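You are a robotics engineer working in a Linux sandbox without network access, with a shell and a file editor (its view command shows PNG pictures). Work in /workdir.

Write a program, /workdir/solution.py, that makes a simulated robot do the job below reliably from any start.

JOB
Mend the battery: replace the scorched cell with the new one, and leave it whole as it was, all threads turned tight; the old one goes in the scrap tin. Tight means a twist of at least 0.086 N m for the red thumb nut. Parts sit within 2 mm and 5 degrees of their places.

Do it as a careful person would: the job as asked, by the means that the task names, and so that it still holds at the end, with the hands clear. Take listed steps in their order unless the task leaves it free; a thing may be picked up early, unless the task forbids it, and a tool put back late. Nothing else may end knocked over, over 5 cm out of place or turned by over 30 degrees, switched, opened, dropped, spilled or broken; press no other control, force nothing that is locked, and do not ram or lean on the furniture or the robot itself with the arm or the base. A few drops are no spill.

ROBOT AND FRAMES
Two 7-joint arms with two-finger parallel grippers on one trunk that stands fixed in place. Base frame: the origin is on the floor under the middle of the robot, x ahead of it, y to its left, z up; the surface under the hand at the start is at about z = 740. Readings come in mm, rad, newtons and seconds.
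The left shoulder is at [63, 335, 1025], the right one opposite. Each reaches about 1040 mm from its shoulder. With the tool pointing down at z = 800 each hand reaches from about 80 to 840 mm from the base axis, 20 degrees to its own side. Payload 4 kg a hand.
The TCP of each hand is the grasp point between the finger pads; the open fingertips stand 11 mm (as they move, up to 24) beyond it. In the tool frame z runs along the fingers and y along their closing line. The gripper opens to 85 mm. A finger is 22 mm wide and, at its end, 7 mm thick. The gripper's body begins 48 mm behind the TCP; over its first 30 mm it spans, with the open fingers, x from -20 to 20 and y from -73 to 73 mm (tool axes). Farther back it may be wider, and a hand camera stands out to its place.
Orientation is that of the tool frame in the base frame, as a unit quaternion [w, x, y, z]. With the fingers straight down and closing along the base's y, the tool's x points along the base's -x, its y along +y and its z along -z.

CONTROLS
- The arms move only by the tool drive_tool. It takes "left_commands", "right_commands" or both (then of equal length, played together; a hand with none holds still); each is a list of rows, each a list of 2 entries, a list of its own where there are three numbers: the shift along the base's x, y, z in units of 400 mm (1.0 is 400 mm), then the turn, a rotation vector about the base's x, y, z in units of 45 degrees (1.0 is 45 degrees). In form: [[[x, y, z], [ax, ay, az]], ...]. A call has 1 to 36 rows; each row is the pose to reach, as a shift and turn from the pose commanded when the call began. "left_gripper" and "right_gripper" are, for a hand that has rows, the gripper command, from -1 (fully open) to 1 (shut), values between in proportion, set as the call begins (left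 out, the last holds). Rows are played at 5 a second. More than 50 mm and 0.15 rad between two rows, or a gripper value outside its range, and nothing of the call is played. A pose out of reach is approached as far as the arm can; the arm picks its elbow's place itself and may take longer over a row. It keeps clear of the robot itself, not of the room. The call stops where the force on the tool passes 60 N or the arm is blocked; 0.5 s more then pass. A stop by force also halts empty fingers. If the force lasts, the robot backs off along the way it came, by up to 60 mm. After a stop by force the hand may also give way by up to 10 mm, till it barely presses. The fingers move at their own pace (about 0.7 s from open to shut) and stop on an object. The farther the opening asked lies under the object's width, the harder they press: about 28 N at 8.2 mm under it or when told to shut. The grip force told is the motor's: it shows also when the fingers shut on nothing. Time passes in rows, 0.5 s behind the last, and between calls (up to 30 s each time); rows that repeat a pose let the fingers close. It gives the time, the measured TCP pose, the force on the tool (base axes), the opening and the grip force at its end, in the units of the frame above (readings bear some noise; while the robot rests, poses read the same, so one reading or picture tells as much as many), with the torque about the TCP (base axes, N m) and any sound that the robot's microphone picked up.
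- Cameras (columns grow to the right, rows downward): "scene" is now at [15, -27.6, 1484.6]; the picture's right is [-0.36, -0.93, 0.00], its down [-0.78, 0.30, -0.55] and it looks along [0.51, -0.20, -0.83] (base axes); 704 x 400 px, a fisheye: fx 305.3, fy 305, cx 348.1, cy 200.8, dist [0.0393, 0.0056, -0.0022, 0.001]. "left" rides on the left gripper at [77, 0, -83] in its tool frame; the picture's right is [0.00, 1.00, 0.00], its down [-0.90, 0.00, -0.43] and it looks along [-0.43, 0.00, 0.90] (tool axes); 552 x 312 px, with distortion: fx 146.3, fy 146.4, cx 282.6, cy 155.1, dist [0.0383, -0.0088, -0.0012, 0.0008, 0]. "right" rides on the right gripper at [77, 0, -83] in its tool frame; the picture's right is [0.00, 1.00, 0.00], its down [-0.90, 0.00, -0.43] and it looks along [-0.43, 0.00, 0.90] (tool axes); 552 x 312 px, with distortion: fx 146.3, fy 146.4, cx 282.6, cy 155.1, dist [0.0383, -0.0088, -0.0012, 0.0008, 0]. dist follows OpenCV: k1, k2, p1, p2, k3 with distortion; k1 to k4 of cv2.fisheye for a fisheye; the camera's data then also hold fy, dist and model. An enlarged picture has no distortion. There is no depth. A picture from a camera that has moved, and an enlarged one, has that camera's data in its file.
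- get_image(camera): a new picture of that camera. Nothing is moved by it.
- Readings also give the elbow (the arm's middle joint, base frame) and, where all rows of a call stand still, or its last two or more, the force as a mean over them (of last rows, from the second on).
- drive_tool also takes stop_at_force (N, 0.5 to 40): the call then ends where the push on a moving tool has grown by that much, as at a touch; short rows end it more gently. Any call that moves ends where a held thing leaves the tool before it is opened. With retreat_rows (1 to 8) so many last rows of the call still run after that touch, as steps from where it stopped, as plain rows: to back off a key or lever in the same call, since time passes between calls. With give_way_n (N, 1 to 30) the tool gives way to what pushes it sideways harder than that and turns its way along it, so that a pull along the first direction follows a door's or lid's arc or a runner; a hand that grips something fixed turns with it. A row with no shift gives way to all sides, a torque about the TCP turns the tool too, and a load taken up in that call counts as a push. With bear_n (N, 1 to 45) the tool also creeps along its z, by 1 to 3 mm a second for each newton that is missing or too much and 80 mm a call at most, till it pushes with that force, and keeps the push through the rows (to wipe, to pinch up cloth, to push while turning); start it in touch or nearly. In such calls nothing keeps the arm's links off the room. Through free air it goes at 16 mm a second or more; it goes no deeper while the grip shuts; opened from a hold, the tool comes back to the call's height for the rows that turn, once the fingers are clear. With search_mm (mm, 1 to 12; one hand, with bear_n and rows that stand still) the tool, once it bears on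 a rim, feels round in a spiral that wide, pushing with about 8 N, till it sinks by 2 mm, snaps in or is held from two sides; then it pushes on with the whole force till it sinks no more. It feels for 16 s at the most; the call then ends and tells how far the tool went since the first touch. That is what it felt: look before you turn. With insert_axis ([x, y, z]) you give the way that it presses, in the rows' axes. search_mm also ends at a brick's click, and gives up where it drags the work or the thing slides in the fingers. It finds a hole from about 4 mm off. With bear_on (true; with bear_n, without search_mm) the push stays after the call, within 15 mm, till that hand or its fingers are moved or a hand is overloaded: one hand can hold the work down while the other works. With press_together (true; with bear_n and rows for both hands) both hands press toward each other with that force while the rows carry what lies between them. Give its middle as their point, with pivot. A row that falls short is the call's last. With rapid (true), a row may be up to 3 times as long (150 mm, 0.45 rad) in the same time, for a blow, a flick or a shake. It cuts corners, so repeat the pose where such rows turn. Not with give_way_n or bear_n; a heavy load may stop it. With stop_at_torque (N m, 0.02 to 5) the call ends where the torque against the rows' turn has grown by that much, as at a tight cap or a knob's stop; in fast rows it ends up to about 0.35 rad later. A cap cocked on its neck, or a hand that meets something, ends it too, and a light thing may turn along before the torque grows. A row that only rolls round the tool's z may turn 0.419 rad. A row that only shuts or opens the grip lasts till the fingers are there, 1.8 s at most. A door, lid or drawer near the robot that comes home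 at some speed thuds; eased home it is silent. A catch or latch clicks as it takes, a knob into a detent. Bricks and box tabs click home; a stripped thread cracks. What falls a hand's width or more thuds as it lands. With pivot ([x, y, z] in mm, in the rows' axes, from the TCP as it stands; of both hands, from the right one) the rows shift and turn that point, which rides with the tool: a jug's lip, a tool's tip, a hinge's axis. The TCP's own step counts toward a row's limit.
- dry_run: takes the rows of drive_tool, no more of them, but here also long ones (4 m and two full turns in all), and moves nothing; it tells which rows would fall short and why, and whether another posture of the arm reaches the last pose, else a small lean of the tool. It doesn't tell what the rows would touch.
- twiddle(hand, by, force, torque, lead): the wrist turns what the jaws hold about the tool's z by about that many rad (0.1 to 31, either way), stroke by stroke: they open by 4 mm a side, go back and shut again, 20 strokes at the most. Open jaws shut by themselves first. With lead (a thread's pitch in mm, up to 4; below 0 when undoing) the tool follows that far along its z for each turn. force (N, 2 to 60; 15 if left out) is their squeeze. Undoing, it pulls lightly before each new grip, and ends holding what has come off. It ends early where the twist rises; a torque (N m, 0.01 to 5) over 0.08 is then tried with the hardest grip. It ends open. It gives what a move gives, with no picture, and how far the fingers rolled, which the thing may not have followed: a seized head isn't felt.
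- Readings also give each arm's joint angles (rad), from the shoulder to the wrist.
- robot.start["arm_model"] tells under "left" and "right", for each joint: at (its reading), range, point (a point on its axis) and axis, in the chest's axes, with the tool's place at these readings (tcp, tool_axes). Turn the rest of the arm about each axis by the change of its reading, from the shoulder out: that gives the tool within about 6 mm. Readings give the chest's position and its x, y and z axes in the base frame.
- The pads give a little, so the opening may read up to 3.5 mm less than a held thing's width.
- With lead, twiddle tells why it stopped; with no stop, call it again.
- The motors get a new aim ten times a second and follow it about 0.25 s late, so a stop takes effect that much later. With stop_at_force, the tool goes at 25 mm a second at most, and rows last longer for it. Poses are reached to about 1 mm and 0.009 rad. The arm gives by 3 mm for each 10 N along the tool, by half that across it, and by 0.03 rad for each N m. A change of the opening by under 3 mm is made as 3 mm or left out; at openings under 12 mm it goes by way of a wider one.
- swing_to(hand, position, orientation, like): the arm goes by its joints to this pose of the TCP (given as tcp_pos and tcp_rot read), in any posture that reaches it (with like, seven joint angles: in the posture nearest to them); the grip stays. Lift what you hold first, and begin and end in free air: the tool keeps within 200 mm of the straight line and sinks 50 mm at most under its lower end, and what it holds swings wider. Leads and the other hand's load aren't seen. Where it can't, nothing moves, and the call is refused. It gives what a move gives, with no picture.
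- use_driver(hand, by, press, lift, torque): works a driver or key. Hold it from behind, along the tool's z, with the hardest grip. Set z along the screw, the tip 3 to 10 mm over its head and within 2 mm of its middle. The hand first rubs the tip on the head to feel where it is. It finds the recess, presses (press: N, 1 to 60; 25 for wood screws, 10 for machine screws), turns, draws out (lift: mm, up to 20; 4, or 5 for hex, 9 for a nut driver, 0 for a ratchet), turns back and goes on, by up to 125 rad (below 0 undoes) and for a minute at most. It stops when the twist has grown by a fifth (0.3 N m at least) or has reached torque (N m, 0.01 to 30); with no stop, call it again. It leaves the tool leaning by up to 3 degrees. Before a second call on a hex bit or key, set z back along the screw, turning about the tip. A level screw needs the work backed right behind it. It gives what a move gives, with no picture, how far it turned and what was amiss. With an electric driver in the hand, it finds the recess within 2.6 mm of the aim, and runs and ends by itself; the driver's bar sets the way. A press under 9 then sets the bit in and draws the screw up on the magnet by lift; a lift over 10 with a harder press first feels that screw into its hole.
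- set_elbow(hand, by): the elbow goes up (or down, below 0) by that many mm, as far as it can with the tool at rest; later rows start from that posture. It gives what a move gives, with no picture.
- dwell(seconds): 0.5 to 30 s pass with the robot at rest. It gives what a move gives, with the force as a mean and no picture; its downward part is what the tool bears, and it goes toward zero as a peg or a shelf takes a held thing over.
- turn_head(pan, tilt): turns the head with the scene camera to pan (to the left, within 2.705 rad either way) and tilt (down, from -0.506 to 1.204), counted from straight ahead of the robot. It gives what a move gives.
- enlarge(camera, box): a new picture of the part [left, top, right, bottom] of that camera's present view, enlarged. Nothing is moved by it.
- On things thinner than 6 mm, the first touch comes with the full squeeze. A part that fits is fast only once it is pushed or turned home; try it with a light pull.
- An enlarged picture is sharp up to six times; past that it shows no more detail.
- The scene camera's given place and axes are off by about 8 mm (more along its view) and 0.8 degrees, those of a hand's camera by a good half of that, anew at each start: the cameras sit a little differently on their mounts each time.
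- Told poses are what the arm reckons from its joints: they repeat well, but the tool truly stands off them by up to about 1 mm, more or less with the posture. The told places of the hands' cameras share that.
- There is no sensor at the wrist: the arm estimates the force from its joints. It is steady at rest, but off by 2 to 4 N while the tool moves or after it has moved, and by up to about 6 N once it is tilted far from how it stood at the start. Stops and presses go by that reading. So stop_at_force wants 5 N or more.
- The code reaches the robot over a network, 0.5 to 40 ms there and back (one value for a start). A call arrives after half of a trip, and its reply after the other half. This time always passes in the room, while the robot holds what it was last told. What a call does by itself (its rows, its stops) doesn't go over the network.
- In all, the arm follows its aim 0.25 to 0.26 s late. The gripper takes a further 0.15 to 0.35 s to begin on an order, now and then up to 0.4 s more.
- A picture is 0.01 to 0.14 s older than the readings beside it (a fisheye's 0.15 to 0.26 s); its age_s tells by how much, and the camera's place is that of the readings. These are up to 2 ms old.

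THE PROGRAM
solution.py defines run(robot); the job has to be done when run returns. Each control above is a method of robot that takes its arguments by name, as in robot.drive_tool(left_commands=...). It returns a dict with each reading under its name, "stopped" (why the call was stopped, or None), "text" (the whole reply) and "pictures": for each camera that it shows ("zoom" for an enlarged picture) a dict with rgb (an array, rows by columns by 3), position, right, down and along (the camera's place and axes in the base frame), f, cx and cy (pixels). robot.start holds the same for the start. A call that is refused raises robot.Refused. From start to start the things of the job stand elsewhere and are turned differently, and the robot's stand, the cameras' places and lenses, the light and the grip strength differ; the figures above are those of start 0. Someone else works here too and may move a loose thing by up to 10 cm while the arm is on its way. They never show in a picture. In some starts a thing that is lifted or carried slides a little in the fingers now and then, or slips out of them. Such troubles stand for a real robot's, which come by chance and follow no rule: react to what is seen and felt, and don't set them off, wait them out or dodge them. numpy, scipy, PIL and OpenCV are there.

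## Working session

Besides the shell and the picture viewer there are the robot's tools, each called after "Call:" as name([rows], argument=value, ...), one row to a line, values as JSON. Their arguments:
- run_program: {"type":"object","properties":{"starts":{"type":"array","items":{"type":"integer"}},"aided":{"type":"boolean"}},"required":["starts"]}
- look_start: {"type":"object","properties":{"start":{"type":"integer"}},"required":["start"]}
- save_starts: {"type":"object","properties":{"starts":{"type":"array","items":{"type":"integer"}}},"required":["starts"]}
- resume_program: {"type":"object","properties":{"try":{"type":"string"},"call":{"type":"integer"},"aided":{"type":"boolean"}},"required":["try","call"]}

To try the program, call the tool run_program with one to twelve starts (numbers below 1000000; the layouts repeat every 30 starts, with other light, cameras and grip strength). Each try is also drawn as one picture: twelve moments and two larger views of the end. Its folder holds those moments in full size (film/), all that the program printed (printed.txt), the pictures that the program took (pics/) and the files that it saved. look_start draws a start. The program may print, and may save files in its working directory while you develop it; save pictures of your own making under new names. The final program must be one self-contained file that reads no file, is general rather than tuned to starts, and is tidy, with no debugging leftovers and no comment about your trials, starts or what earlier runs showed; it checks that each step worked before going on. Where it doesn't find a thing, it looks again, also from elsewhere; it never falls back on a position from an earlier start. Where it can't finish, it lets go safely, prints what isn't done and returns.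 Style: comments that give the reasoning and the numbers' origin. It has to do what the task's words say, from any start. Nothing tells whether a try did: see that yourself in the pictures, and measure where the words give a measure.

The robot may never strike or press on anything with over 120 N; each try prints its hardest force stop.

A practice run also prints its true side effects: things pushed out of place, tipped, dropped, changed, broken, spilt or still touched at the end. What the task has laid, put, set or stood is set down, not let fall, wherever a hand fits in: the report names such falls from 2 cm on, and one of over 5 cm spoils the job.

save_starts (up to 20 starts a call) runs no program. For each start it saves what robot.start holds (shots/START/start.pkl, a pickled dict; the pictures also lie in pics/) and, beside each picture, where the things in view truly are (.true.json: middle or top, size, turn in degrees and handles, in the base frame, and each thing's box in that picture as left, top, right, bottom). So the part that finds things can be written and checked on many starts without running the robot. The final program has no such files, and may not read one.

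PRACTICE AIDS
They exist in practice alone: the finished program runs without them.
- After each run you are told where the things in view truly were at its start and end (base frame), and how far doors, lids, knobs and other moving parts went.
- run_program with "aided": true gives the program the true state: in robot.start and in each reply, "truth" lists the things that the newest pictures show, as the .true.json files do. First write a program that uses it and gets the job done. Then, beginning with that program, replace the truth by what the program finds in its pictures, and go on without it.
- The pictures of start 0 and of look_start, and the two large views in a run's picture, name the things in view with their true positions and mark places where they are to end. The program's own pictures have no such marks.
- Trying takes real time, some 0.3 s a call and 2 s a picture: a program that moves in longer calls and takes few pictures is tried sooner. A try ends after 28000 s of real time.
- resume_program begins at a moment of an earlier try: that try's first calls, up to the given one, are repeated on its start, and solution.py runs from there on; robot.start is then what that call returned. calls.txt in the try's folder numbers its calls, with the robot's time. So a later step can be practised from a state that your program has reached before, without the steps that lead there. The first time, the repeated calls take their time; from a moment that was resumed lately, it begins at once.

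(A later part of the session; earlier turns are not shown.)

View /workdir/v/sc0.png

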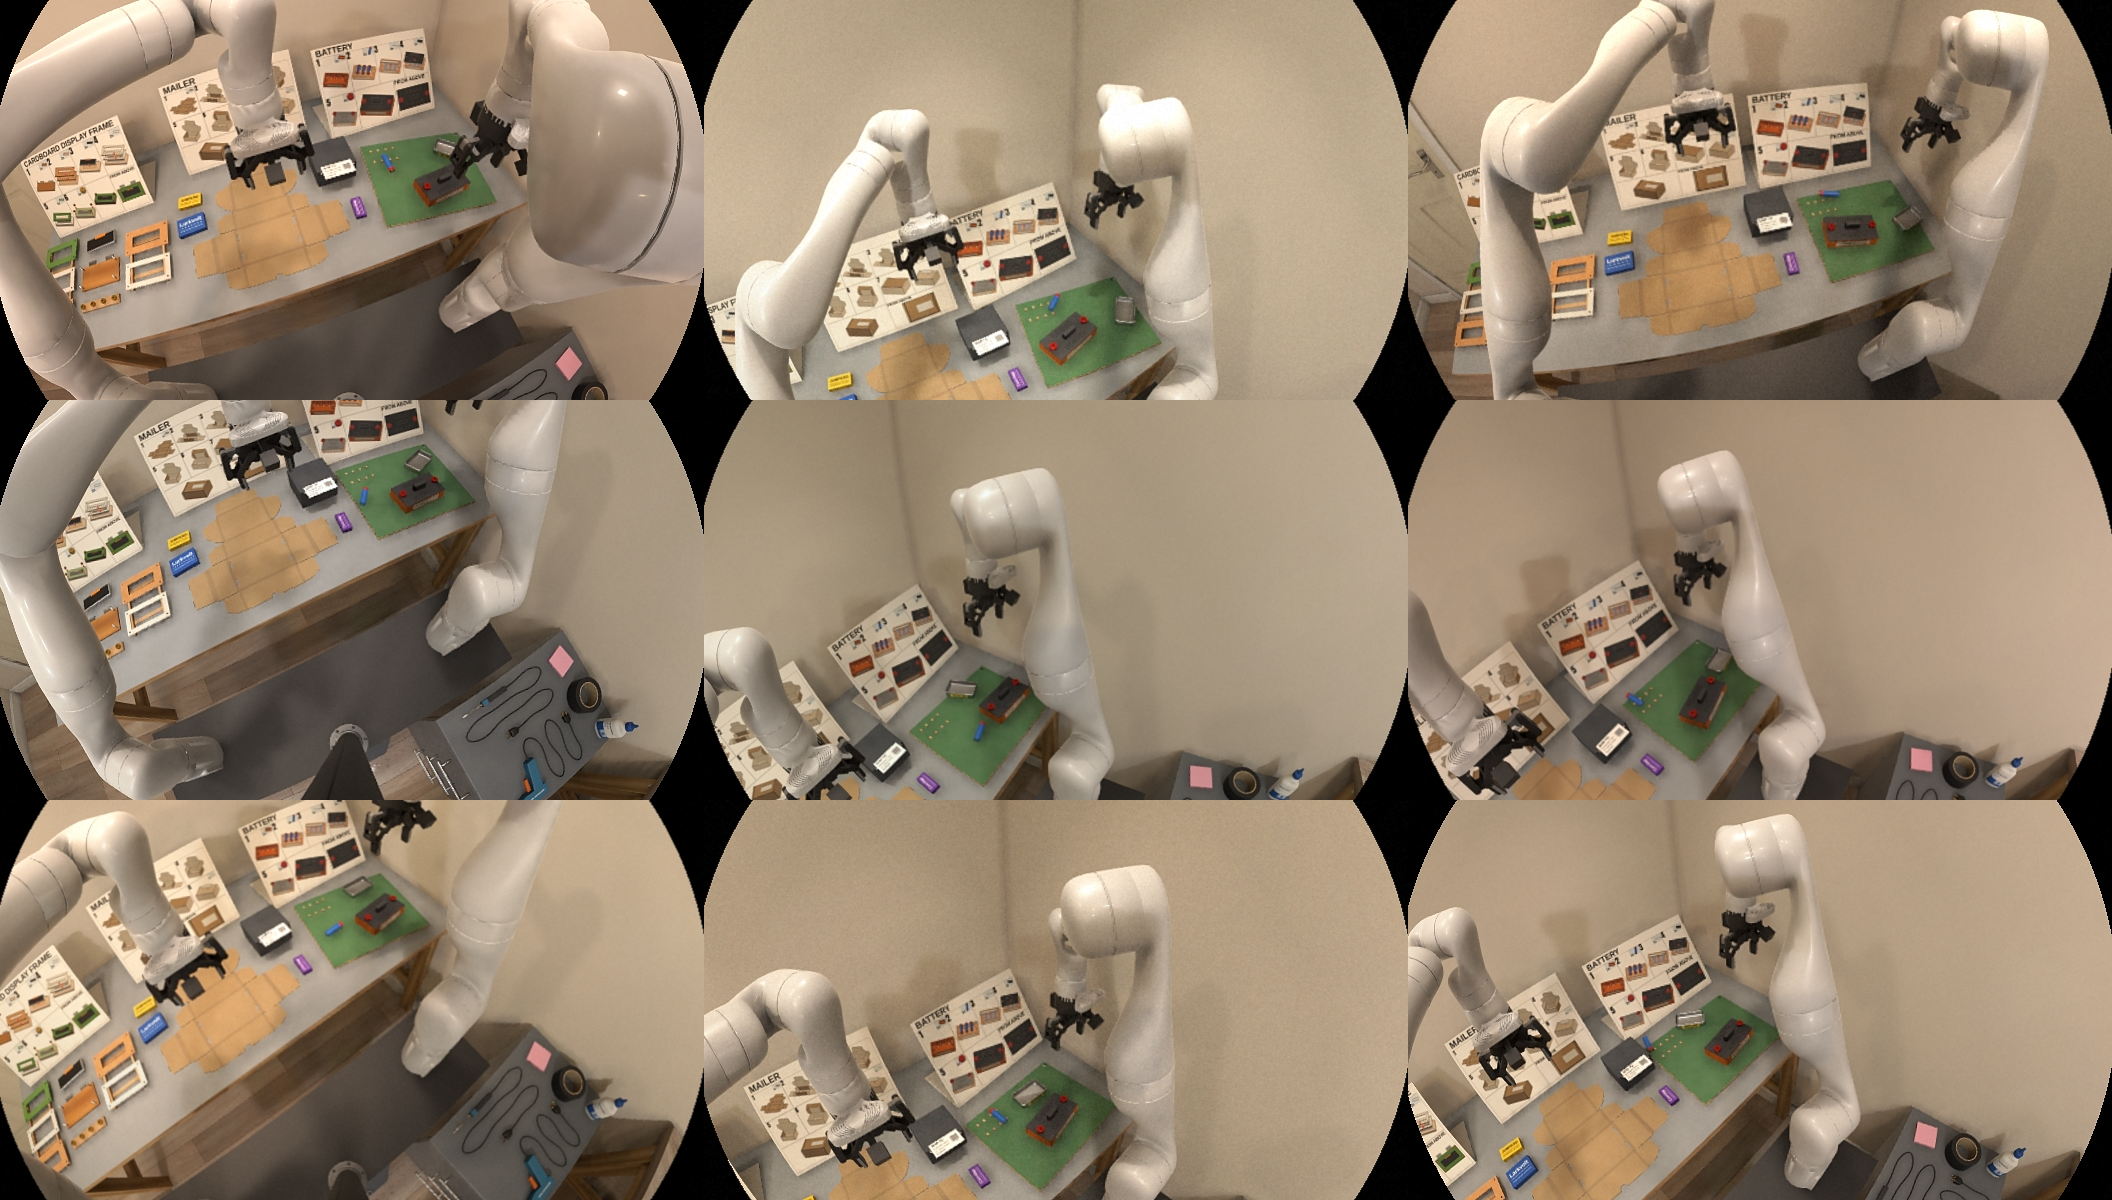

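```bash
cd /workdir; cat > solution.py <<'EOF'
import numpy as np, cv2, pickle
from scipy.spatial.transform import Rotation as Rot

def save(name, r):
    for c,p in r.get('pictures',{}).items():
        cv2.imwrite(f'{name}_{c}.png', p['rgb'][:,:,::-1])

def run(robot):
    s = robot.start
    r = robot.turn_head(pan=-0.55, tilt=0.8)
    print(r['text']); print(r.keys(), r['pictures'].keys())
    r = robot.get_image(camera='scene')
    print(r['text']); print(r.keys(), r['pictures'].keys())
    p = r['pictures']['scene']
    def proj(P):
        d = np.array(P)-p['position']
        v = np.array([d@p['right'], d@p['down'], d@p['along']])
        th = np.arctan2(np.hypot(v[0],v[1]), v[2])
        u = v[:2]/np.hypot(v[0],v[1])*th*p['f']
        return u+[p['cx'],p['cy']]
    c = proj([760,-430,873])
    for box in ([c[0]-80,c[1]-60,c[0]+80,c[1]+60],[c[0]-70,c[1]-55,c[0],c[1]],[c[0],c[1]-55,c[0]+70,c[1]],[c[0]-70,c[1],c[0],c[1]+55],[c[0],c[1],c[0]+70,c[1]+55]):
        r = robot.enlarge(camera='scene', box=[int(b) for b in box])
        z = r['pictures']['zoom']
        print({k:(v if k!='rgb' else v.shape) for k,v in z.items()})
        print(r['text'])
    c = proj([480,-480,760])
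    r = robot.enlarge(camera='scene', box=[int(b) for b in [c[0]-90,c[1]-60,c[0]+90,c[1]+60]])
EOF
```

```text
(no output)
```

Call:
run_program(starts=[2], aided=true)

```text
start 2: the program ran to its end; ended at 1 s after 8 calls; force stops 0; side effects: none; picture: runs/003_start2/film.png
truly, at the start (base frame, mm): battery case middle [418.0, -406.0, 772.0], turned -102.0 degrees; battery case lid middle [418.0, -406.0, 797.0], turned -102.0 degrees; cell middle [573.0, -406.0, 759.0], turned -19.0 degrees; red thumb nut middle [431.0, -345.0, 793.0], turned -102.0 degrees; red thumb nut middle [405.0, -466.0, 793.0], turned -102.0 degrees; scrap tin top [411.0, -618.0, 754.0], turned -74.0 degrees; scrap tin middle [411.0, -618.0, 761.0], turned -74.0 degrees; green kit board middle [439.0, -479.0, 748.0], turned -91.0 degrees; label middle [475.0, -190.0, 816.0], turned -90.0 degrees; mailer right lid wing middle [550.0, -50.0, 741.0], turned to 0.0 degrees (shut 90.0, open 0.0); label feeder middle [536.0, -190.0, 777.0], turned -90.0 degrees; mailer right back ear middle [462.0, -60.0, 741.0], turned to 0.0 degrees (shut 90.0, open 0.0); mailer lid middle [549.0, 50.0, 741.0], turned to -0.0 degrees (shut 90.0, open 0.0); mailer back wall middle [463.0, 50.0, 741.0], turned to -0.0 degrees (shut 90.0, open 0.0); mailer tuck flap middle [632.0, 50.0, 741.0], turned to -0.0 degrees (shut 90.0, open 0.0); mailer leaflet middle [786.0, 50.0, 873.0], turned -90.0 degrees
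truly, at the end (base frame, mm): battery case middle [418.0, -406.0, 772.0], turned -102.0 degrees; battery case lid middle [418.0, -406.0, 797.0], turned -102.0 degrees; cell middle [573.0, -406.0, 759.0], turned -19.0 degrees; red thumb nut middle [431.0, -345.0, 793.0], turned -102.0 degrees; red thumb nut middle [405.0, -466.0, 793.0], turned -102.0 degrees; scrap tin top [411.0, -618.0, 754.0], turned -74.0 degrees; scrap tin middle [411.0, -618.0, 761.0], turned -74.0 degrees; green kit board middle [439.0, -479.0, 748.0], turned -91.0 degrees; label middle [475.0, -190.0, 816.0], turned -90.0 degrees; mailer right lid wing middle [550.0, -50.0, 741.0], turned to 0.0 degrees (shut 90.0, open 0.0); label feeder middle [536.0, -190.0, 777.0], turned -90.0 degrees; mailer right back ear middle [462.0, -60.0, 741.0], turned to 0.0 degrees (shut 90.0, open 0.0); mailer lid middle [549.0, 50.0, 741.0], turned to -0.0 degrees (shut 90.0, open 0.0); mailer back wall middle [463.0, 50.0, 741.0], turned to -0.0 degrees (shut 90.0, open 0.0); mailer tuck flap middle [632.0, 50.0, 741.0], turned to -0.0 degrees (shut 90.0, open 0.0); mailer leaflet middle [786.0, 50.0, 873.0], turned -90.0 degrees
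truly, parts that move: mailer right lid wing turns from 90 (shut) to 0 (open) degrees: 0 at the start, 0 to 0 on the way, 0 at the end; mailer right back ear turns from 90 (shut) to 0 (open) degrees: 0 at the start, 0 to 0 on the way, 0 at the end; mailer lid turns from 90 (shut) to 0 (open) degrees: -0 at the start, -0 to -0 on the way, -0 at the end; mailer back wall turns from 90 (shut) to 0 (open) degrees: -0 at the start, -0 to -0 on the way, -0 at the end; mailer tuck flap turns from 90 (shut) to 0 (open) degrees: -0 at the start, -0 to -0 on the way, -0 at the end
, 1.728, 2.512]
left_elbow: [294.8, 150.9, 1323.9]
right_tcp_pos: [473.1, -585.2, 1016.4]
right_tcp_rot: [0.0, 0.001, 1.0, 0.0]
right_wrist_force: [0.2, -0.3, -0.3]
right_torque: [0.03, 0.03, 0.0]
right_grip_width: 85.2
right_grip_force: 0.1
right_joint angles: [-0.229, 0.468, 0.522, 1.393, -0.232, 1.34, -2.386]
right_elbow: [245.8, -380.2, 1399.1]
chest position: [-0.1, -0.1, 1024.7]
chest axes: [[1.0, 0.0, 0.0], [0.0, 1.0, 0.0], [0.0, 0.0, 1.0]]
head pan, tilt: [-0.55, 0.801]
dict_keys(['stopped', 'text', 'time', 'left_tcp_pos', 'left_tcp_rot', 'left_wrist_force', 'left_torque', 'left_grip_width', 'left_grip_force', 'left_joint angles', 'left_elbow', 'right_tcp_pos', 'right_tcp_rot', 'right_wrist_force', 'right_torque', 'right_grip_width', 'right_grip_force', 'right_joint angles', 'right_elbow', 'chest position', 'chest axes', 'head pan, tilt', 'truth', 'pictures']) dict_keys([])
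taken
dict_keys(['stopped', 'text', 'taken', 'truth', 'pictures']) dict_keys(['scene'])
{'position': array([  18.9,  -46. , 1500.1]), 'right': array([-0.5231, -0.8523,  0.    ]), 'down': array([-0.612 ,  0.3756, -0.6959]), 'along': array([ 0.5931, -0.364 , -0.7181]), 'f': 1262.7, 'cx': 434.8, 'cy': 565.1, 'age_s': 0.181, 'rgb': (704, 704, 3)}
4.14 times; it has an f, cx and cy of its own
{'position': array([  18.9,  -46. , 1500.1]), 'right': array([-0.5231, -0.8523,  0.    ]), 'down': array([-0.612 ,  0.3756, -0.6959]), 'along': array([ 0.5931, -0.364 , -0.7181]), 'f': 2626.2, 'cx': 832.9, 'cy': 1029.5, 'age_s': 0.177, 'rgb': (704, 704, 3)}
8.60 times; it has an f, cx and cy of its own
{'position': array([  18.9,  -46. , 1500.1]), 'right': array([-0.5231, -0.8523,  0.    ]), 'down': array([-0.612 ,  0.3756, -0.696 ]), 'along': array([ 0.5931, -0.3641, -0.7181]), 'f': 2626.2, 'cx': 199.3, 'cy': 1021.3, 'age_s': 0.161, 'rgb': (704, 704, 3)}
8.60 times; it has an f, cx and cy of its own
{'position': array([  18.9,  -46. , 1500.1]), 'right': array([-0.5231, -0.8523,  0.    ]), 'down': array([-0.612 ,  0.3756, -0.696 ]), 'along': array([ 0.5931, -0.3641, -0.7181]), 'f': 2626.2, 'cx': 821.2, 'cy': 532.6, 'age_s': 0.157, 'rgb': (704, 704, 3)}
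8.60 times; it has an f, cx and cy of its own
{'position': array([  18.9,  -46. , 1500.1]), 'right': array([-0.5231, -0.8523,  0.    ]), 'down': array([-0.612 ,  0.3757, -0.696 ]), 'along': array([ 0.5931, -0.3641, -0.7181]), 'f': 2626.2, 'cx': 203.4, 'cy': 529.6, 'age_s': 0.154, 'rgb': (704, 704, 3)}
8.60 times; it has an f, cx and cy of its own
```

```bash
cd /workdir; ls -R runs/003_start2; cat runs/003_start2/calls.txt; cat runs/003_start2/pics/*1*true.json | head -c 3000
```

```text
runs/003_start2:
calls.txt
film
film.png
pics
printed.txt
solution.py

runs/003_start2/film:
00_0s.png
01_0s.png
02_0s.png
03_1s.png
04_1s.png
05_1s.png
06_1s.png
07_1s.png
08_1s.png
09_1s.png
10_1s.png
11_1s.png

runs/003_start2/pics:
000_left.json
000_left.png
000_right.json
000_right.png
000_scene.json
000_scene.png
002_scene.json
002_scene.png
003_zoom.json
003_zoom.png
004_zoom.json
004_zoom.png
005_zoom.json
005_zoom.png
006_zoom.json
006_zoom.png
007_zoom.json
007_zoom.png
008_zoom.json
008_zoom.png
1 1.2 s turn_head
2 1.2 s get_image
3 1.3 s enlarge
4 1.3 s enlarge
5 1.4 s enlarge
6 1.4 s enlarge
7 1.4 s enlarge
8 1.4 s enlargecat: 'runs/003_start2/pics/*1*true.json': No such file or directory
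```

View /workdir/runs/003_start2/pics/003_zoom.png

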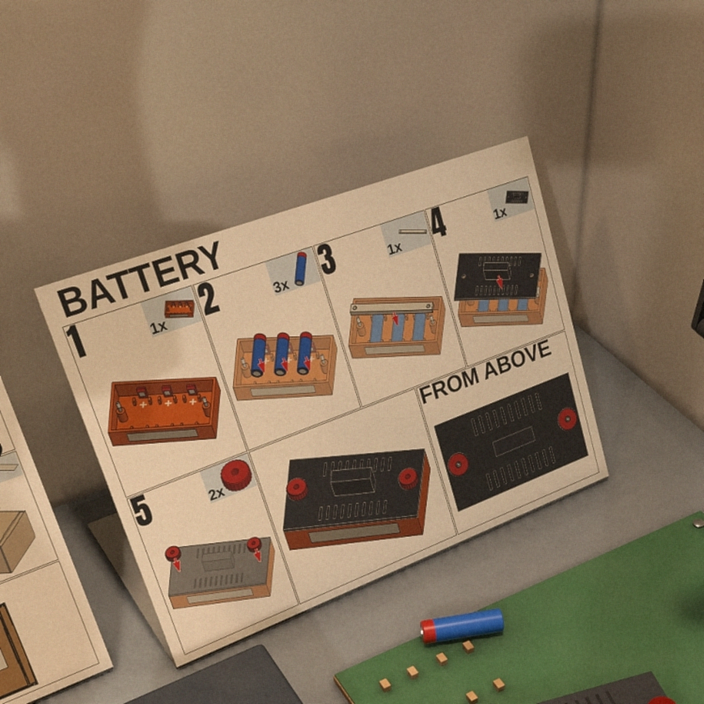

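View /workdir/runs/003_start2/pics/008_zoom.png

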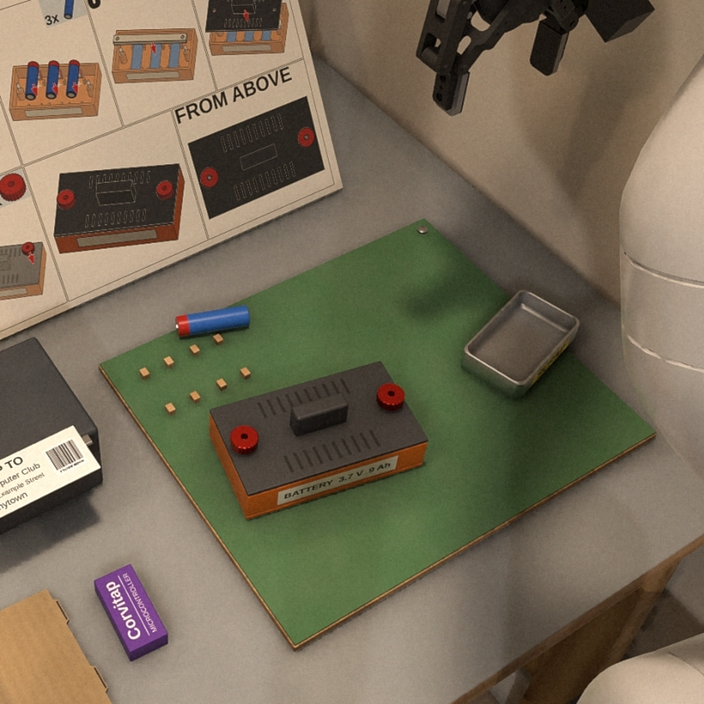

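```bash
cd /workdir; python3 -c "
import cv2,numpy as np
a=[cv2.imread(f'runs/003_start2/pics/00{i}_zoom.png') for i in (4,5,6,7)]
cv2.imwrite('v/a.png',np.vstack([np.hstack(a[:2]),np.hstack(a[2:])]))
"
```

```text
(no output)
```

View /workdir/v/a.png

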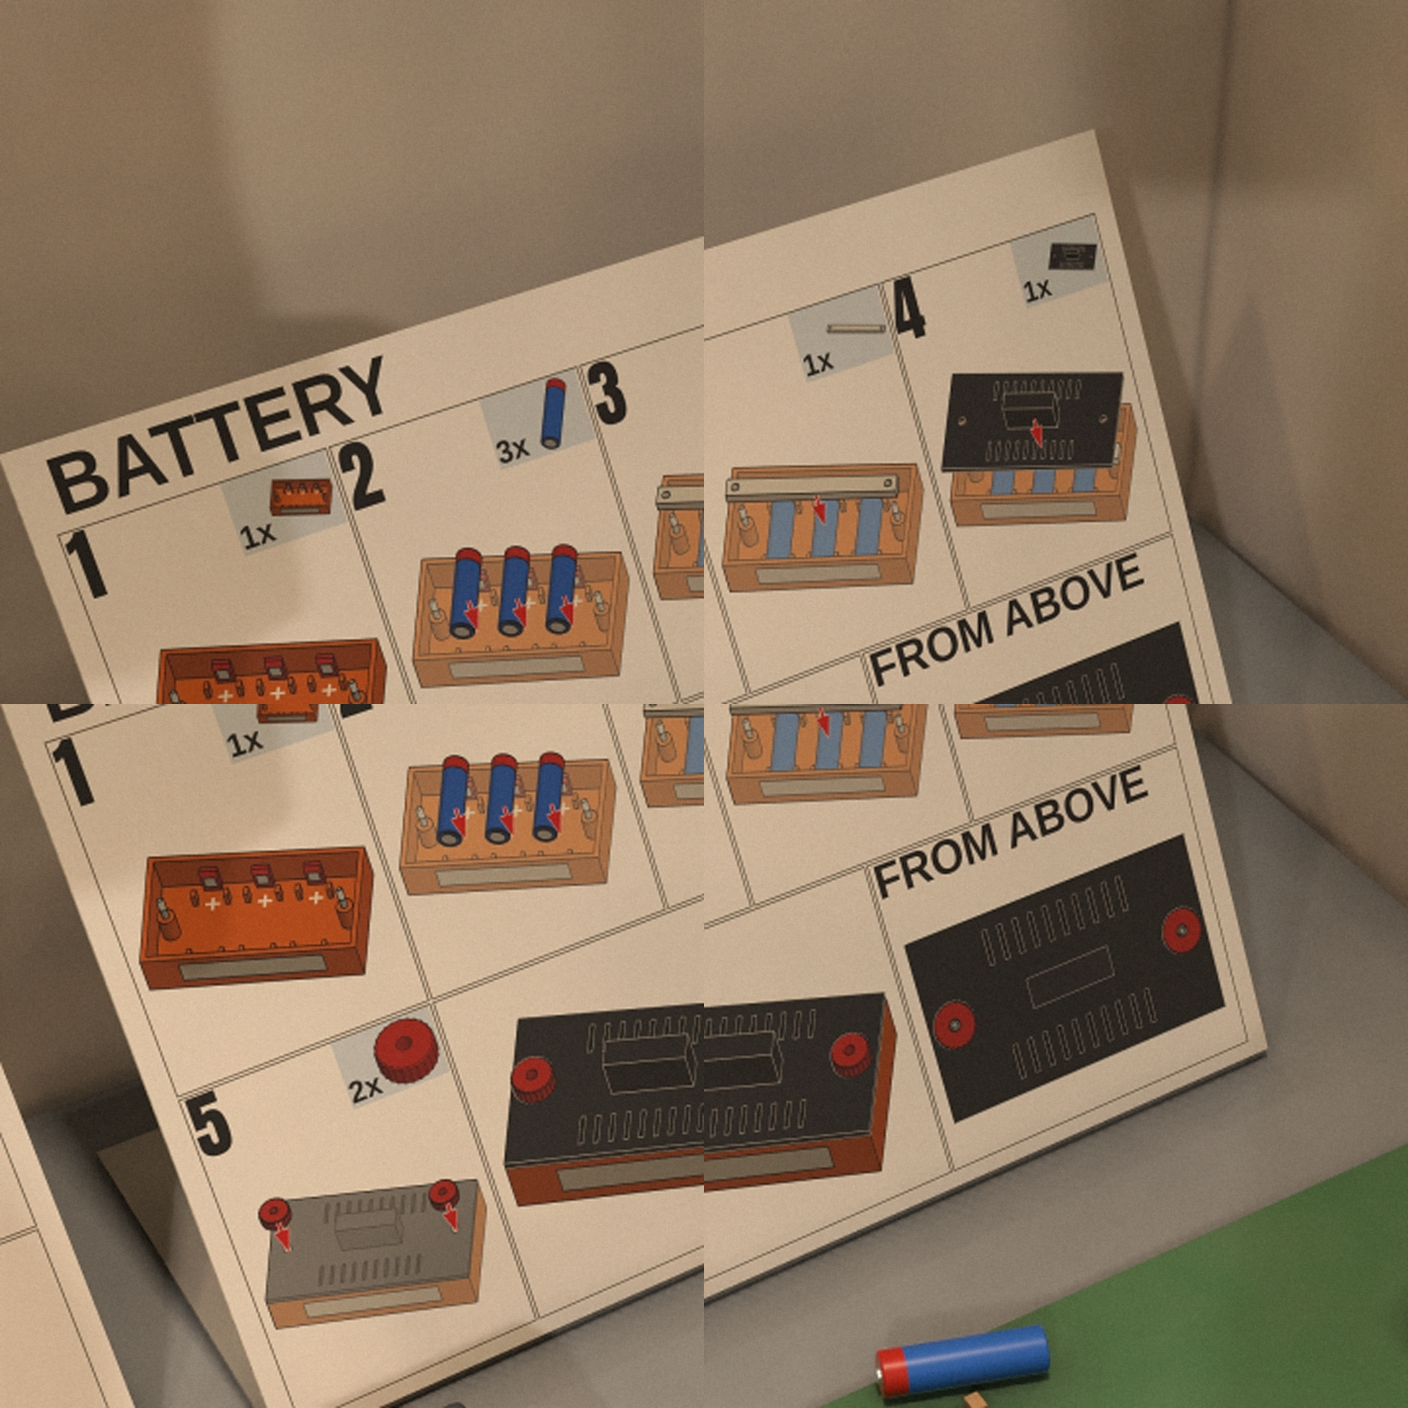

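```bash
cd /workdir; mkdir -p dev; cat > dev/xlib.py <<'EOF'
import numpy as np, cv2, pickle, json
from scipy.spatial.transform import Rotation as Rot
np.set_printoptions(precision=2, suppress=True, linewidth=200)
DOWN = np.diag([-1.0, 1.0, -1.0])
def Rz(deg): return Rot.from_euler('z', deg, degrees=True).as_matrix()
def down(deg): return Rz(deg) @ DOWN
def qmat(q): return Rot.from_quat([q[1], q[2], q[3], q[0]]).as_matrix()
class X:
    def __init__(s, robot, hand='right'):
        s.r = robot; s.h = hand; s.last = robot.start; s.truth = robot.start.get('truth'); s.n=0; s.log=[]
        if hand+'_tcp_pos' not in s.last: s.take(robot.dwell(seconds=0.5))
    def take(s, r, tag=None):
        if s.h+'_tcp_pos' in r: s.last = r
        if r.get('truth'): s.truth = r['truth']
        if tag: s.show(tag, r)
        return r
    def show(s, tag, r):
        h = s.h
        R = s.R
        yaw = np.degrees(np.arctan2(-R[0,1], R[1,1]))
        extra = [l for l in r['text'].split('\n') if not l.startswith(('left_','right_','chest','head','time'))]
        print(f"[{tag}] t={r['time']} p={r[h+'_tcp_pos']} yaw={yaw:.1f} z={R[:,2]*57.3} F={r[h+'_wrist_force']} T={r[h+'_torque']} w={r[h+'_grip_width']} gf={r[h+'_grip_force']} j7={r[h+'_joint angles'][6]} stop={r['stopped']} {extra} pics={list(r['pictures'])}")
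    @property
    def p(s): return np.array(s.last[s.h+'_tcp_pos'], float)
    @property
    def R(s): return qmat(s.last[s.h+'_tcp_rot'])
    def rows(s, rows, grip=None, tag=None, **kw):
        a = {s.h+'_commands': [[list(map(float,np.array(d)/400)), list(map(float,np.array(w)/(np.pi/4)))] for d,w in rows]}
        if grip is not None: a[s.h+'_gripper'] = float(np.clip(1-2*grip/85,-1,1))
        return s.take(s.r.drive_tool(**a, **kw), tag)
    def go(s, p=None, R=None, grip=None, step=40, rstep=0.14, hold=1, tag='go', **kw):
        d = np.zeros(3) if p is None else np.array(p,float)-s.p
        w = np.zeros(3) if R is None else Rot.from_matrix(R @ s.R.T).as_rotvec()
        n = int(max(1, np.ceil(np.linalg.norm(d)/step), np.ceil(np.linalg.norm(w)/rstep)))
        rows = [(d*(i+1)/n, w*(i+1)/n) for i in range(n)] + [(d,w)]*hold
        return s.rows(rows, grip, tag, **kw)
    def by(s, d, grip=None, step=40, hold=1, tag='by', **kw):
        d=np.array(d,float)
        n = int(max(1, np.ceil(np.linalg.norm(d)/step)))
        rows = [(d*(i+1)/n, np.zeros(3)) for i in range(n)] + [(d,np.zeros(3))]*hold
        return s.rows(rows, grip, tag, **kw)
    def grip(s, w, n=3):
        return s.rows([(np.zeros(3),np.zeros(3))]*n, w, 'grip')
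    def pic(s, cam=None):
        r = s.take(s.r.get_image(camera=cam or s.h)); p=r['pictures'][cam or s.h]
        s.log.append((dict(p), s.p, s.R, r.get('truth'))); return p
    def zoom(s, box, cam=None):
        r = s.take(s.r.enlarge(camera=cam or s.h, box=[int(b) for b in box])); p=r['pictures']['zoom']
        s.log.append((dict(p), s.p, s.R, r.get('truth'))); return p
    def zoomat(s, P, half):
        R = s.R; C = s.p + R@[77,0,-83]
        d = R.T@(np.array(P)-C)
        v = np.array([d[1], d@[-.9028,0,-.43], d@[-.43,0,.9028]])
        u = v[:2]/v[2]*146.3+[282.6,155.1]
        u[0]=np.clip(u[0],half,552-half); u[1]=np.clip(u[1],half,312-half)
        return s.zoom([u[0]-half,u[1]-half,u[0]+half,u[1]+half])
    def find(s, name):
        return [t for t in s.truth if t['name']==name]
    def tell(s):
        for t in s.truth:
            if not any(k in t['name'] for k in ('mailer','label','leaflet','frame')): print('   ', {k:v for k,v in t.items() if k!='box'})
    def dump(s): pickle.dump(s.log, open('log.pkl','wb'))
EOF
cat > dev/m.py <<'EOF'
def run(robot):
    x = X(robot)
    print(type(x.truth), x.truth if not isinstance(x.truth,list) else '')
    x.pic(); x.tell()
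    case = x.find('battery case')[0]
    c = np.array(case['centre']); yaw = case['yaw']
    nuts = [np.array(t['centre']) for t in x.find('red thumb nut')]
    x.go([c[0],c[1],900], down(yaw+90))
    x.go([c[0],c[1],900], down(yaw+90))
    x.pic(); x.zoomat(c+[0,0,15], 80); 
    n = nuts[0]
    x.go([n[0],n[1],830], down(yaw+90), grip=40)
    x.go([n[0],n[1],830], down(yaw+90))
    x.pic(); x.zoomat(n, 50); x.zoomat(n, 25)
    x.go([n[0],n[1],830], down(yaw+180))
    x.go([n[0],n[1],830], down(yaw+180))
    x.pic(); x.zoomat(n, 50)
    x.dump()
EOF
cat dev/xlib.py dev/m.py > solution.py
```

```text
(no output)
```

Call:
run_program(starts=[2], aided=true)

```text
start 2: the program ran to its end; ended at 9 s after 14 calls; force stops 0; side effects: none; picture: runs/004_start2/film.png
truly, at the start (base frame, mm): battery case middle [418.0, -406.0, 772.0], turned -102.0 degrees; battery case lid middle [418.0, -406.0, 797.0], turned -102.0 degrees; cell middle [573.0, -406.0, 759.0], turned -19.0 degrees; red thumb nut middle [431.0, -345.0, 793.0], turned -102.0 degrees; red thumb nut middle [405.0, -466.0, 793.0], turned -102.0 degrees; scrap tin top [411.0, -618.0, 754.0], turned -74.0 degrees; scrap tin middle [411.0, -618.0, 761.0], turned -74.0 degrees; green kit board middle [439.0, -479.0, 748.0], turned -91.0 degrees; label middle [475.0, -190.0, 816.0], turned -90.0 degrees; mailer right lid wing middle [550.0, -50.0, 741.0], turned to 0.0 degrees (shut 90.0, open 0.0); label feeder middle [536.0, -190.0, 777.0], turned -90.0 degrees; mailer right back ear middle [462.0, -60.0, 741.0], turned to 0.0 degrees (shut 90.0, open 0.0); mailer lid middle [549.0, 50.0, 741.0], turned to -0.0 degrees (shut 90.0, open 0.0); mailer back wall middle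 [463.0, 50.0, 741.0], turned to -0.0 degrees (shut 90.0, open 0.0); mailer tuck flap middle [632.0, 50.0, 741.0], turned to -0.0 degrees (shut 90.0, open 0.0); mailer leaflet middle [786.0, 50.0, 873.0], turned -90.0 degrees
truly, at the end (base frame, mm): battery case middle [418.0, -406.0, 772.0], turned -102.0 degrees; battery case lid middle [418.0, -406.0, 797.0], turned -102.0 degrees; cell middle [573.0, -406.0, 759.0], turned -19.0 degrees; red thumb nut middle [431.0, -345.0, 793.0], turned -102.0 degrees; red thumb nut middle [405.0, -466.0, 793.0], turned -102.0 degrees; scrap tin top [411.0, -618.0, 754.0], turned -74.0 degrees; green kit board middle [439.0, -479.0, 748.0], turned -91.0 degrees; label middle [475.0, -190.0, 816.0], turned -90.0 degrees; microcontroller middle [375.0, -212.0, 748.0], turned -4.0 degrees; label feeder middle [536.0, -190.0, 777.0], turned -90.0 degrees; mailer right inner wall middle [375.0, -139.0, 741.0], turned to 0.0 degrees (shut 90.0, open 0.0); mailer right wall top middle [375.0, -105.0, 741.0], turned to 0.0 degrees (shut 90.0, open 0.0); scrap tin middle [411.0, -618.0, 761.0], turned -74.0 degrees; mailer right outer wall middle [375.0, -70.0, 741.0], turned to -0.0 degrees (shut 90.0, open 0.0); mailer right back ear middle [462.0, -60.0, 741.0], turned to 0.0 degrees (shut 90.0, open 0.0); mailer right lid wing middle [550.0, -50.0, 741.0], turned to 0.0 degrees (shut 90.0, open 0.0)
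truly, parts that move: mailer right lid wing turns from 90 (shut) to 0 (open) degrees: 0 at the start, 0 to 0 on the way, 0 at the end; mailer right back ear turns from 90 (shut) to 0 (open) degrees: 0 at the start, 0 to 0 on the way, 0 at the end; mailer lid turns from 90 (shut) to 0 (open) degrees: -0 at the start, -0 to -0 on the way, -0 at the end; mailer back wall turns from 90 (shut) to 0 (open) degrees: -0 at the start, -0 to -0 on the way, -0 at the end; mailer tuck flap turns from 90 (shut) to 0 (open) degrees: -0 at the start, -0 to -0 on the way, -0 at the end; mailer right inner wall turns from 90 (shut) to 0 (open) degrees: 0 at the start, 0 to 0 on the way, 0 at the end; mailer right wall top turns from 90 (shut) to 0 (open) degrees: 0 at the start, 0 to 0 on the way, 0 at the end; mailer right outer wall turns from 90 (shut) to 0 (open) degrees: -0 at the start, -0 to -0 on the way, -0 at the end
<class 'list'> 
    {'name': 'battery case', 'centre': [418.0, -406.0, 772.0], 'size': [150.0, 84.0, 44.0], 'yaw': -102.0, 'tilt': 0, 'foot_top_z': [750.0, 794.0]}
    {'name': 'battery case lid', 'centre': [418.0, -406.0, 797.0], 'size': [150.0, 84.0, 28.0], 'yaw': -102.0, 'tilt': 0, 'foot_top_z': [783.0, 811.0]}
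    {'name': 'cell', 'centre': [573.0, -406.0, 759.0], 'size': [18.0, 65.0, 18.0], 'yaw': -19.0, 'tilt': 0, 'foot_top_z': [750.0, 768.0]}
    {'name': 'red thumb nut', 'centre': [431.0, -345.0, 793.0], 'size': [22.0, 22.0, 12.0], 'yaw': -102.0, 'tilt': 0, 'foot_top_z': [787.0, 799.0]}
    {'name': 'red thumb nut', 'centre': [405.0, -466.0, 793.0], 'size': [22.0, 22.0, 12.0], 'yaw': -102.0, 'tilt': 0, 'foot_top_z': [787.0, 799.0]}
    {'name': 'scrap tin', 'top': [411.0, -618.0, 754.0], 'size': [94.0, 54.0], 'yaw': -74.0}
    {'name': 'scrap tin', 'centre': [411.0, -618.0, 761.0], 'size': [100.0, 60.0, 22.0], 'yaw': -74.0, 'tilt': 0, 'foot_top_z': [750.0, 772.0]}
    {'name': 'green kit board', 'centre': [439.0, -479.0, 748.0], 'size': [360.0, 300.0, 16.0], 'yaw': -91.0, 'tilt': 0, 'foot_top_z': [740.0, 756.0]}
[go] t=2.0 p=[417.5, -406.1, 899.6] yaw=-12.1 z=[  0.1   -0.13 -57.3 ] F=[-0.1, -0.6, 1.5] T=[-0.03, -0.09, 0.18] w=85.2 gf=0.0 j7=-2.896 stop=None ["right joints allow a turn about the tool's z of: [1.222, -6.283]"] pics=[]
[go] t=2.9 p=[418.2, -405.3, 899.8] yaw=-12.1 z=[  0.1   -0.13 -57.3 ] F=[-0.1, 0.4, 2.3] T=[-0.17, -0.08, -0.02] w=85.2 gf=0.1 j7=-2.897 stop=None ["right joints allow a turn about the tool's z of: [1.222, -6.283]"] pics=[]
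[go] t=4.2 p=[431.3, -345.9, 830.2] yaw=-12.1 z=[ -0.31   0.38 -57.3 ] F=[-0.9, -0.3, 2.1] T=[-0.1, -0.14, 0.12] w=40.4 gf=0.1 j7=-2.822 stop=None ["right joints allow a turn about the tool's z of: [0.873, -6.283]"] pics=[]
[go] t=5.1 p=[430.6, -344.3, 830.5] yaw=-11.6 z=[  0.1   -0.13 -57.3 ] F=[0.6, -1.6, 0.1] T=[0.23, 0.14, 0.03] w=40.4 gf=0.0 j7=-2.829 stop=None ["right joints allow a turn about the tool's z of: [0.873, -6.283]"] pics=[]
[go] t=8.2 p=[431.3, -345.6, 829.9] yaw=77.9 z=[ -0.02  -0.16 -57.3 ] F=[0.2, -0.8, -0.7] T=[-0.01, 0.1, 0.05] w=40.4 gf=0.1 j7=-1.593 stop=None ["right joints allow a turn about the tool's z of: [2.443, -5.934]"] pics=[]
[go] t=9.2 p=[431.5, -344.5, 830.0] yaw=77.8 z=[  0.03   0.32 -57.3 ] F=[0.4, -0.3, 1.0] T=[0.01, 0.04, -0.15] w=40.4 gf=0.0 j7=-1.585 stop=None ["right joints allow a turn about the tool's z of: [2.443, -5.934]"] pics=[]
```

```bash
cd /workdir; cat > dev/mont.py <<'EOF'
import sys, cv2, numpy as np
# usage: mont.py out cols cell files...
out, cols, cell = sys.argv[1], int(sys.argv[2]), int(sys.argv[3])
ims=[]
for f in sys.argv[4:]:
    im=cv2.imread(f); s=cell/max(im.shape[:2]); im=cv2.resize(im,None,fx=s,fy=s,interpolation=cv2.INTER_AREA if s<1 else cv2.INTER_CUBIC)
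    cv2.putText(im,'/'.join(f.split('/')[1::2])[-28:],(3,14),cv2.FONT_HERSHEY_SIMPLEX,0.45,(0,255,255),1); ims.append(im)
H=max(i.shape[0] for i in ims)
ims=[cv2.copyMakeBorder(i,0,H-i.shape[0],0,cell-i.shape[1],0) for i in ims]
while len(ims)%cols: ims.append(np.zeros_like(ims[0]))
cv2.imwrite(out,np.vstack([np.hstack(ims[i:i+cols]) for i in range(0,len(ims),cols)]))
EOF
ls runs/004_start2 runs/004_start2/pics/*.png; cat runs/004_start2/calls.txt; python3 dev/mont.py v/a.png 3 600 $(ls runs/004_start2/pics/*.png | tail -7 | grep -v 013_)
```

```text
runs/004_start2/pics/000_left.png
runs/004_start2/pics/000_right.png
runs/004_start2/pics/000_scene.png
runs/004_start2/pics/001_right.png
runs/004_start2/pics/004_right.png
runs/004_start2/pics/005_zoom.png
runs/004_start2/pics/009_right.png
runs/004_start2/pics/010_zoom.png
runs/004_start2/pics/011_zoom.png
runs/004_start2/pics/014_right.png
runs/004_start2/pics/015_zoom.png

runs/004_start2:
calls.txt
film
film.png
log.pkl
pics
printed.txt
solution.py
1 0.1 s get_image
2 2.0 s drive_tool
3 2.9 s drive_tool
4 2.9 s get_image
5 2.9 s enlarge
6 4.2 s drive_tool
7 5.1 s drive_tool
8 5.1 s get_image
9 5.1 s enlarge
10 5.1 s enlarge
11 8.2 s drive_tool
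12 9.2 s drive_tool
13 9.2 s get_image
14 9.2 s enlarge
```

View /workdir/v/a.png

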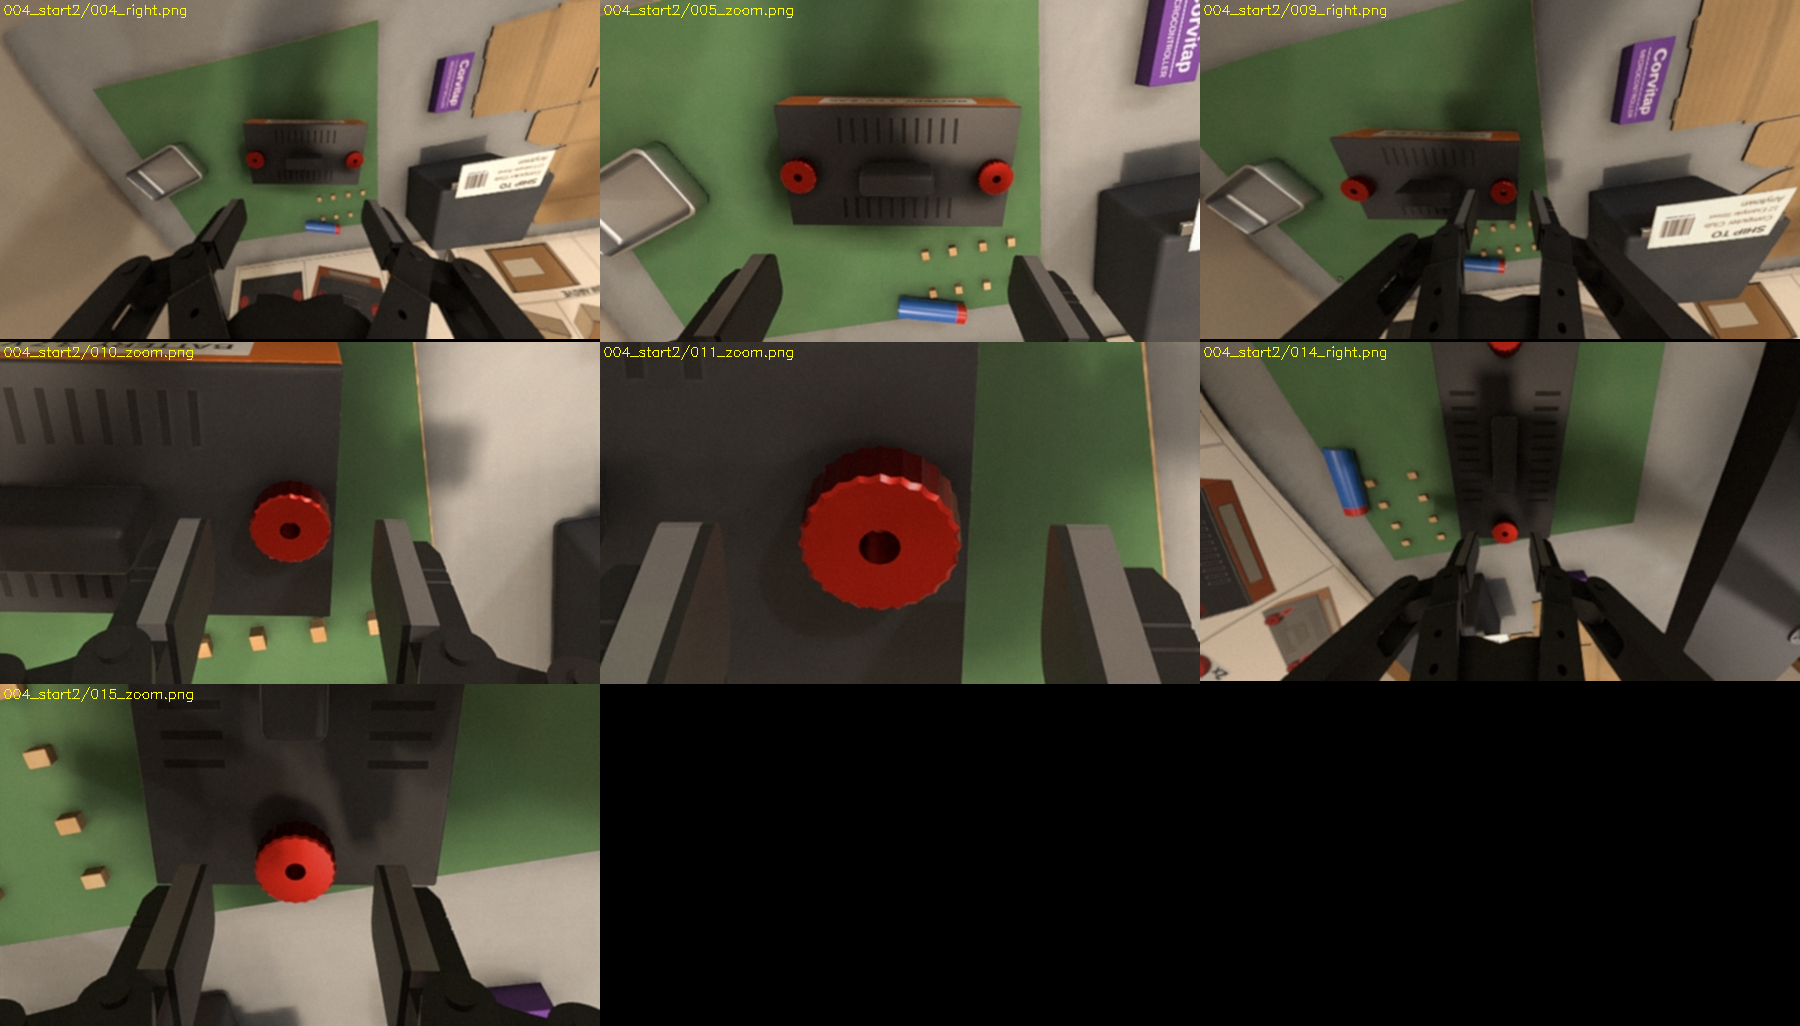

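```bash
cd /workdir; cat > dev/m.py <<'EOF'
def run(robot):
    x = X(robot)
    x.pic()
    case = x.find('battery case')[0]
    c = np.array(case['centre']); yaw = case['yaw']
    n = c + Rz(yaw)@[-62,0,21]
    print(n)
    x.go([n[0],n[1],850], down(yaw+180), grip=22)
    # touch the lid
    x.go(np.r_[(c+Rz(yaw)@[-38,0,0])[:2],825], down(yaw+180))
    x.by([0,0,-25], step=2, stop_at_force=6)
    x.take(robot.dwell(seconds=0.5),'dwell')
    x.by([0,0,20])
    x.go([n[0],n[1],840], down(yaw+180), grip=36)
    x.go([n[0],n[1],813], down(yaw+180))
    x.zoomat(n, 50)
    x.take(robot.twiddle(hand='right', by=-6.28, force=15, torque=0.5, lead=-0.8), 'tw')
    x.zoomat(n, 50); x.tell()
    for i in range(4):
        r = x.take(robot.twiddle(hand='right', by=-31, force=15, lead=-0.8), 'tw')
        x.zoomat(n, 50); x.tell()
        if x.last['right_grip_width']<24: break
    x.dump()
EOF
cat dev/xlib.py dev/m.py > solution.py
```

```text
(no output)
```

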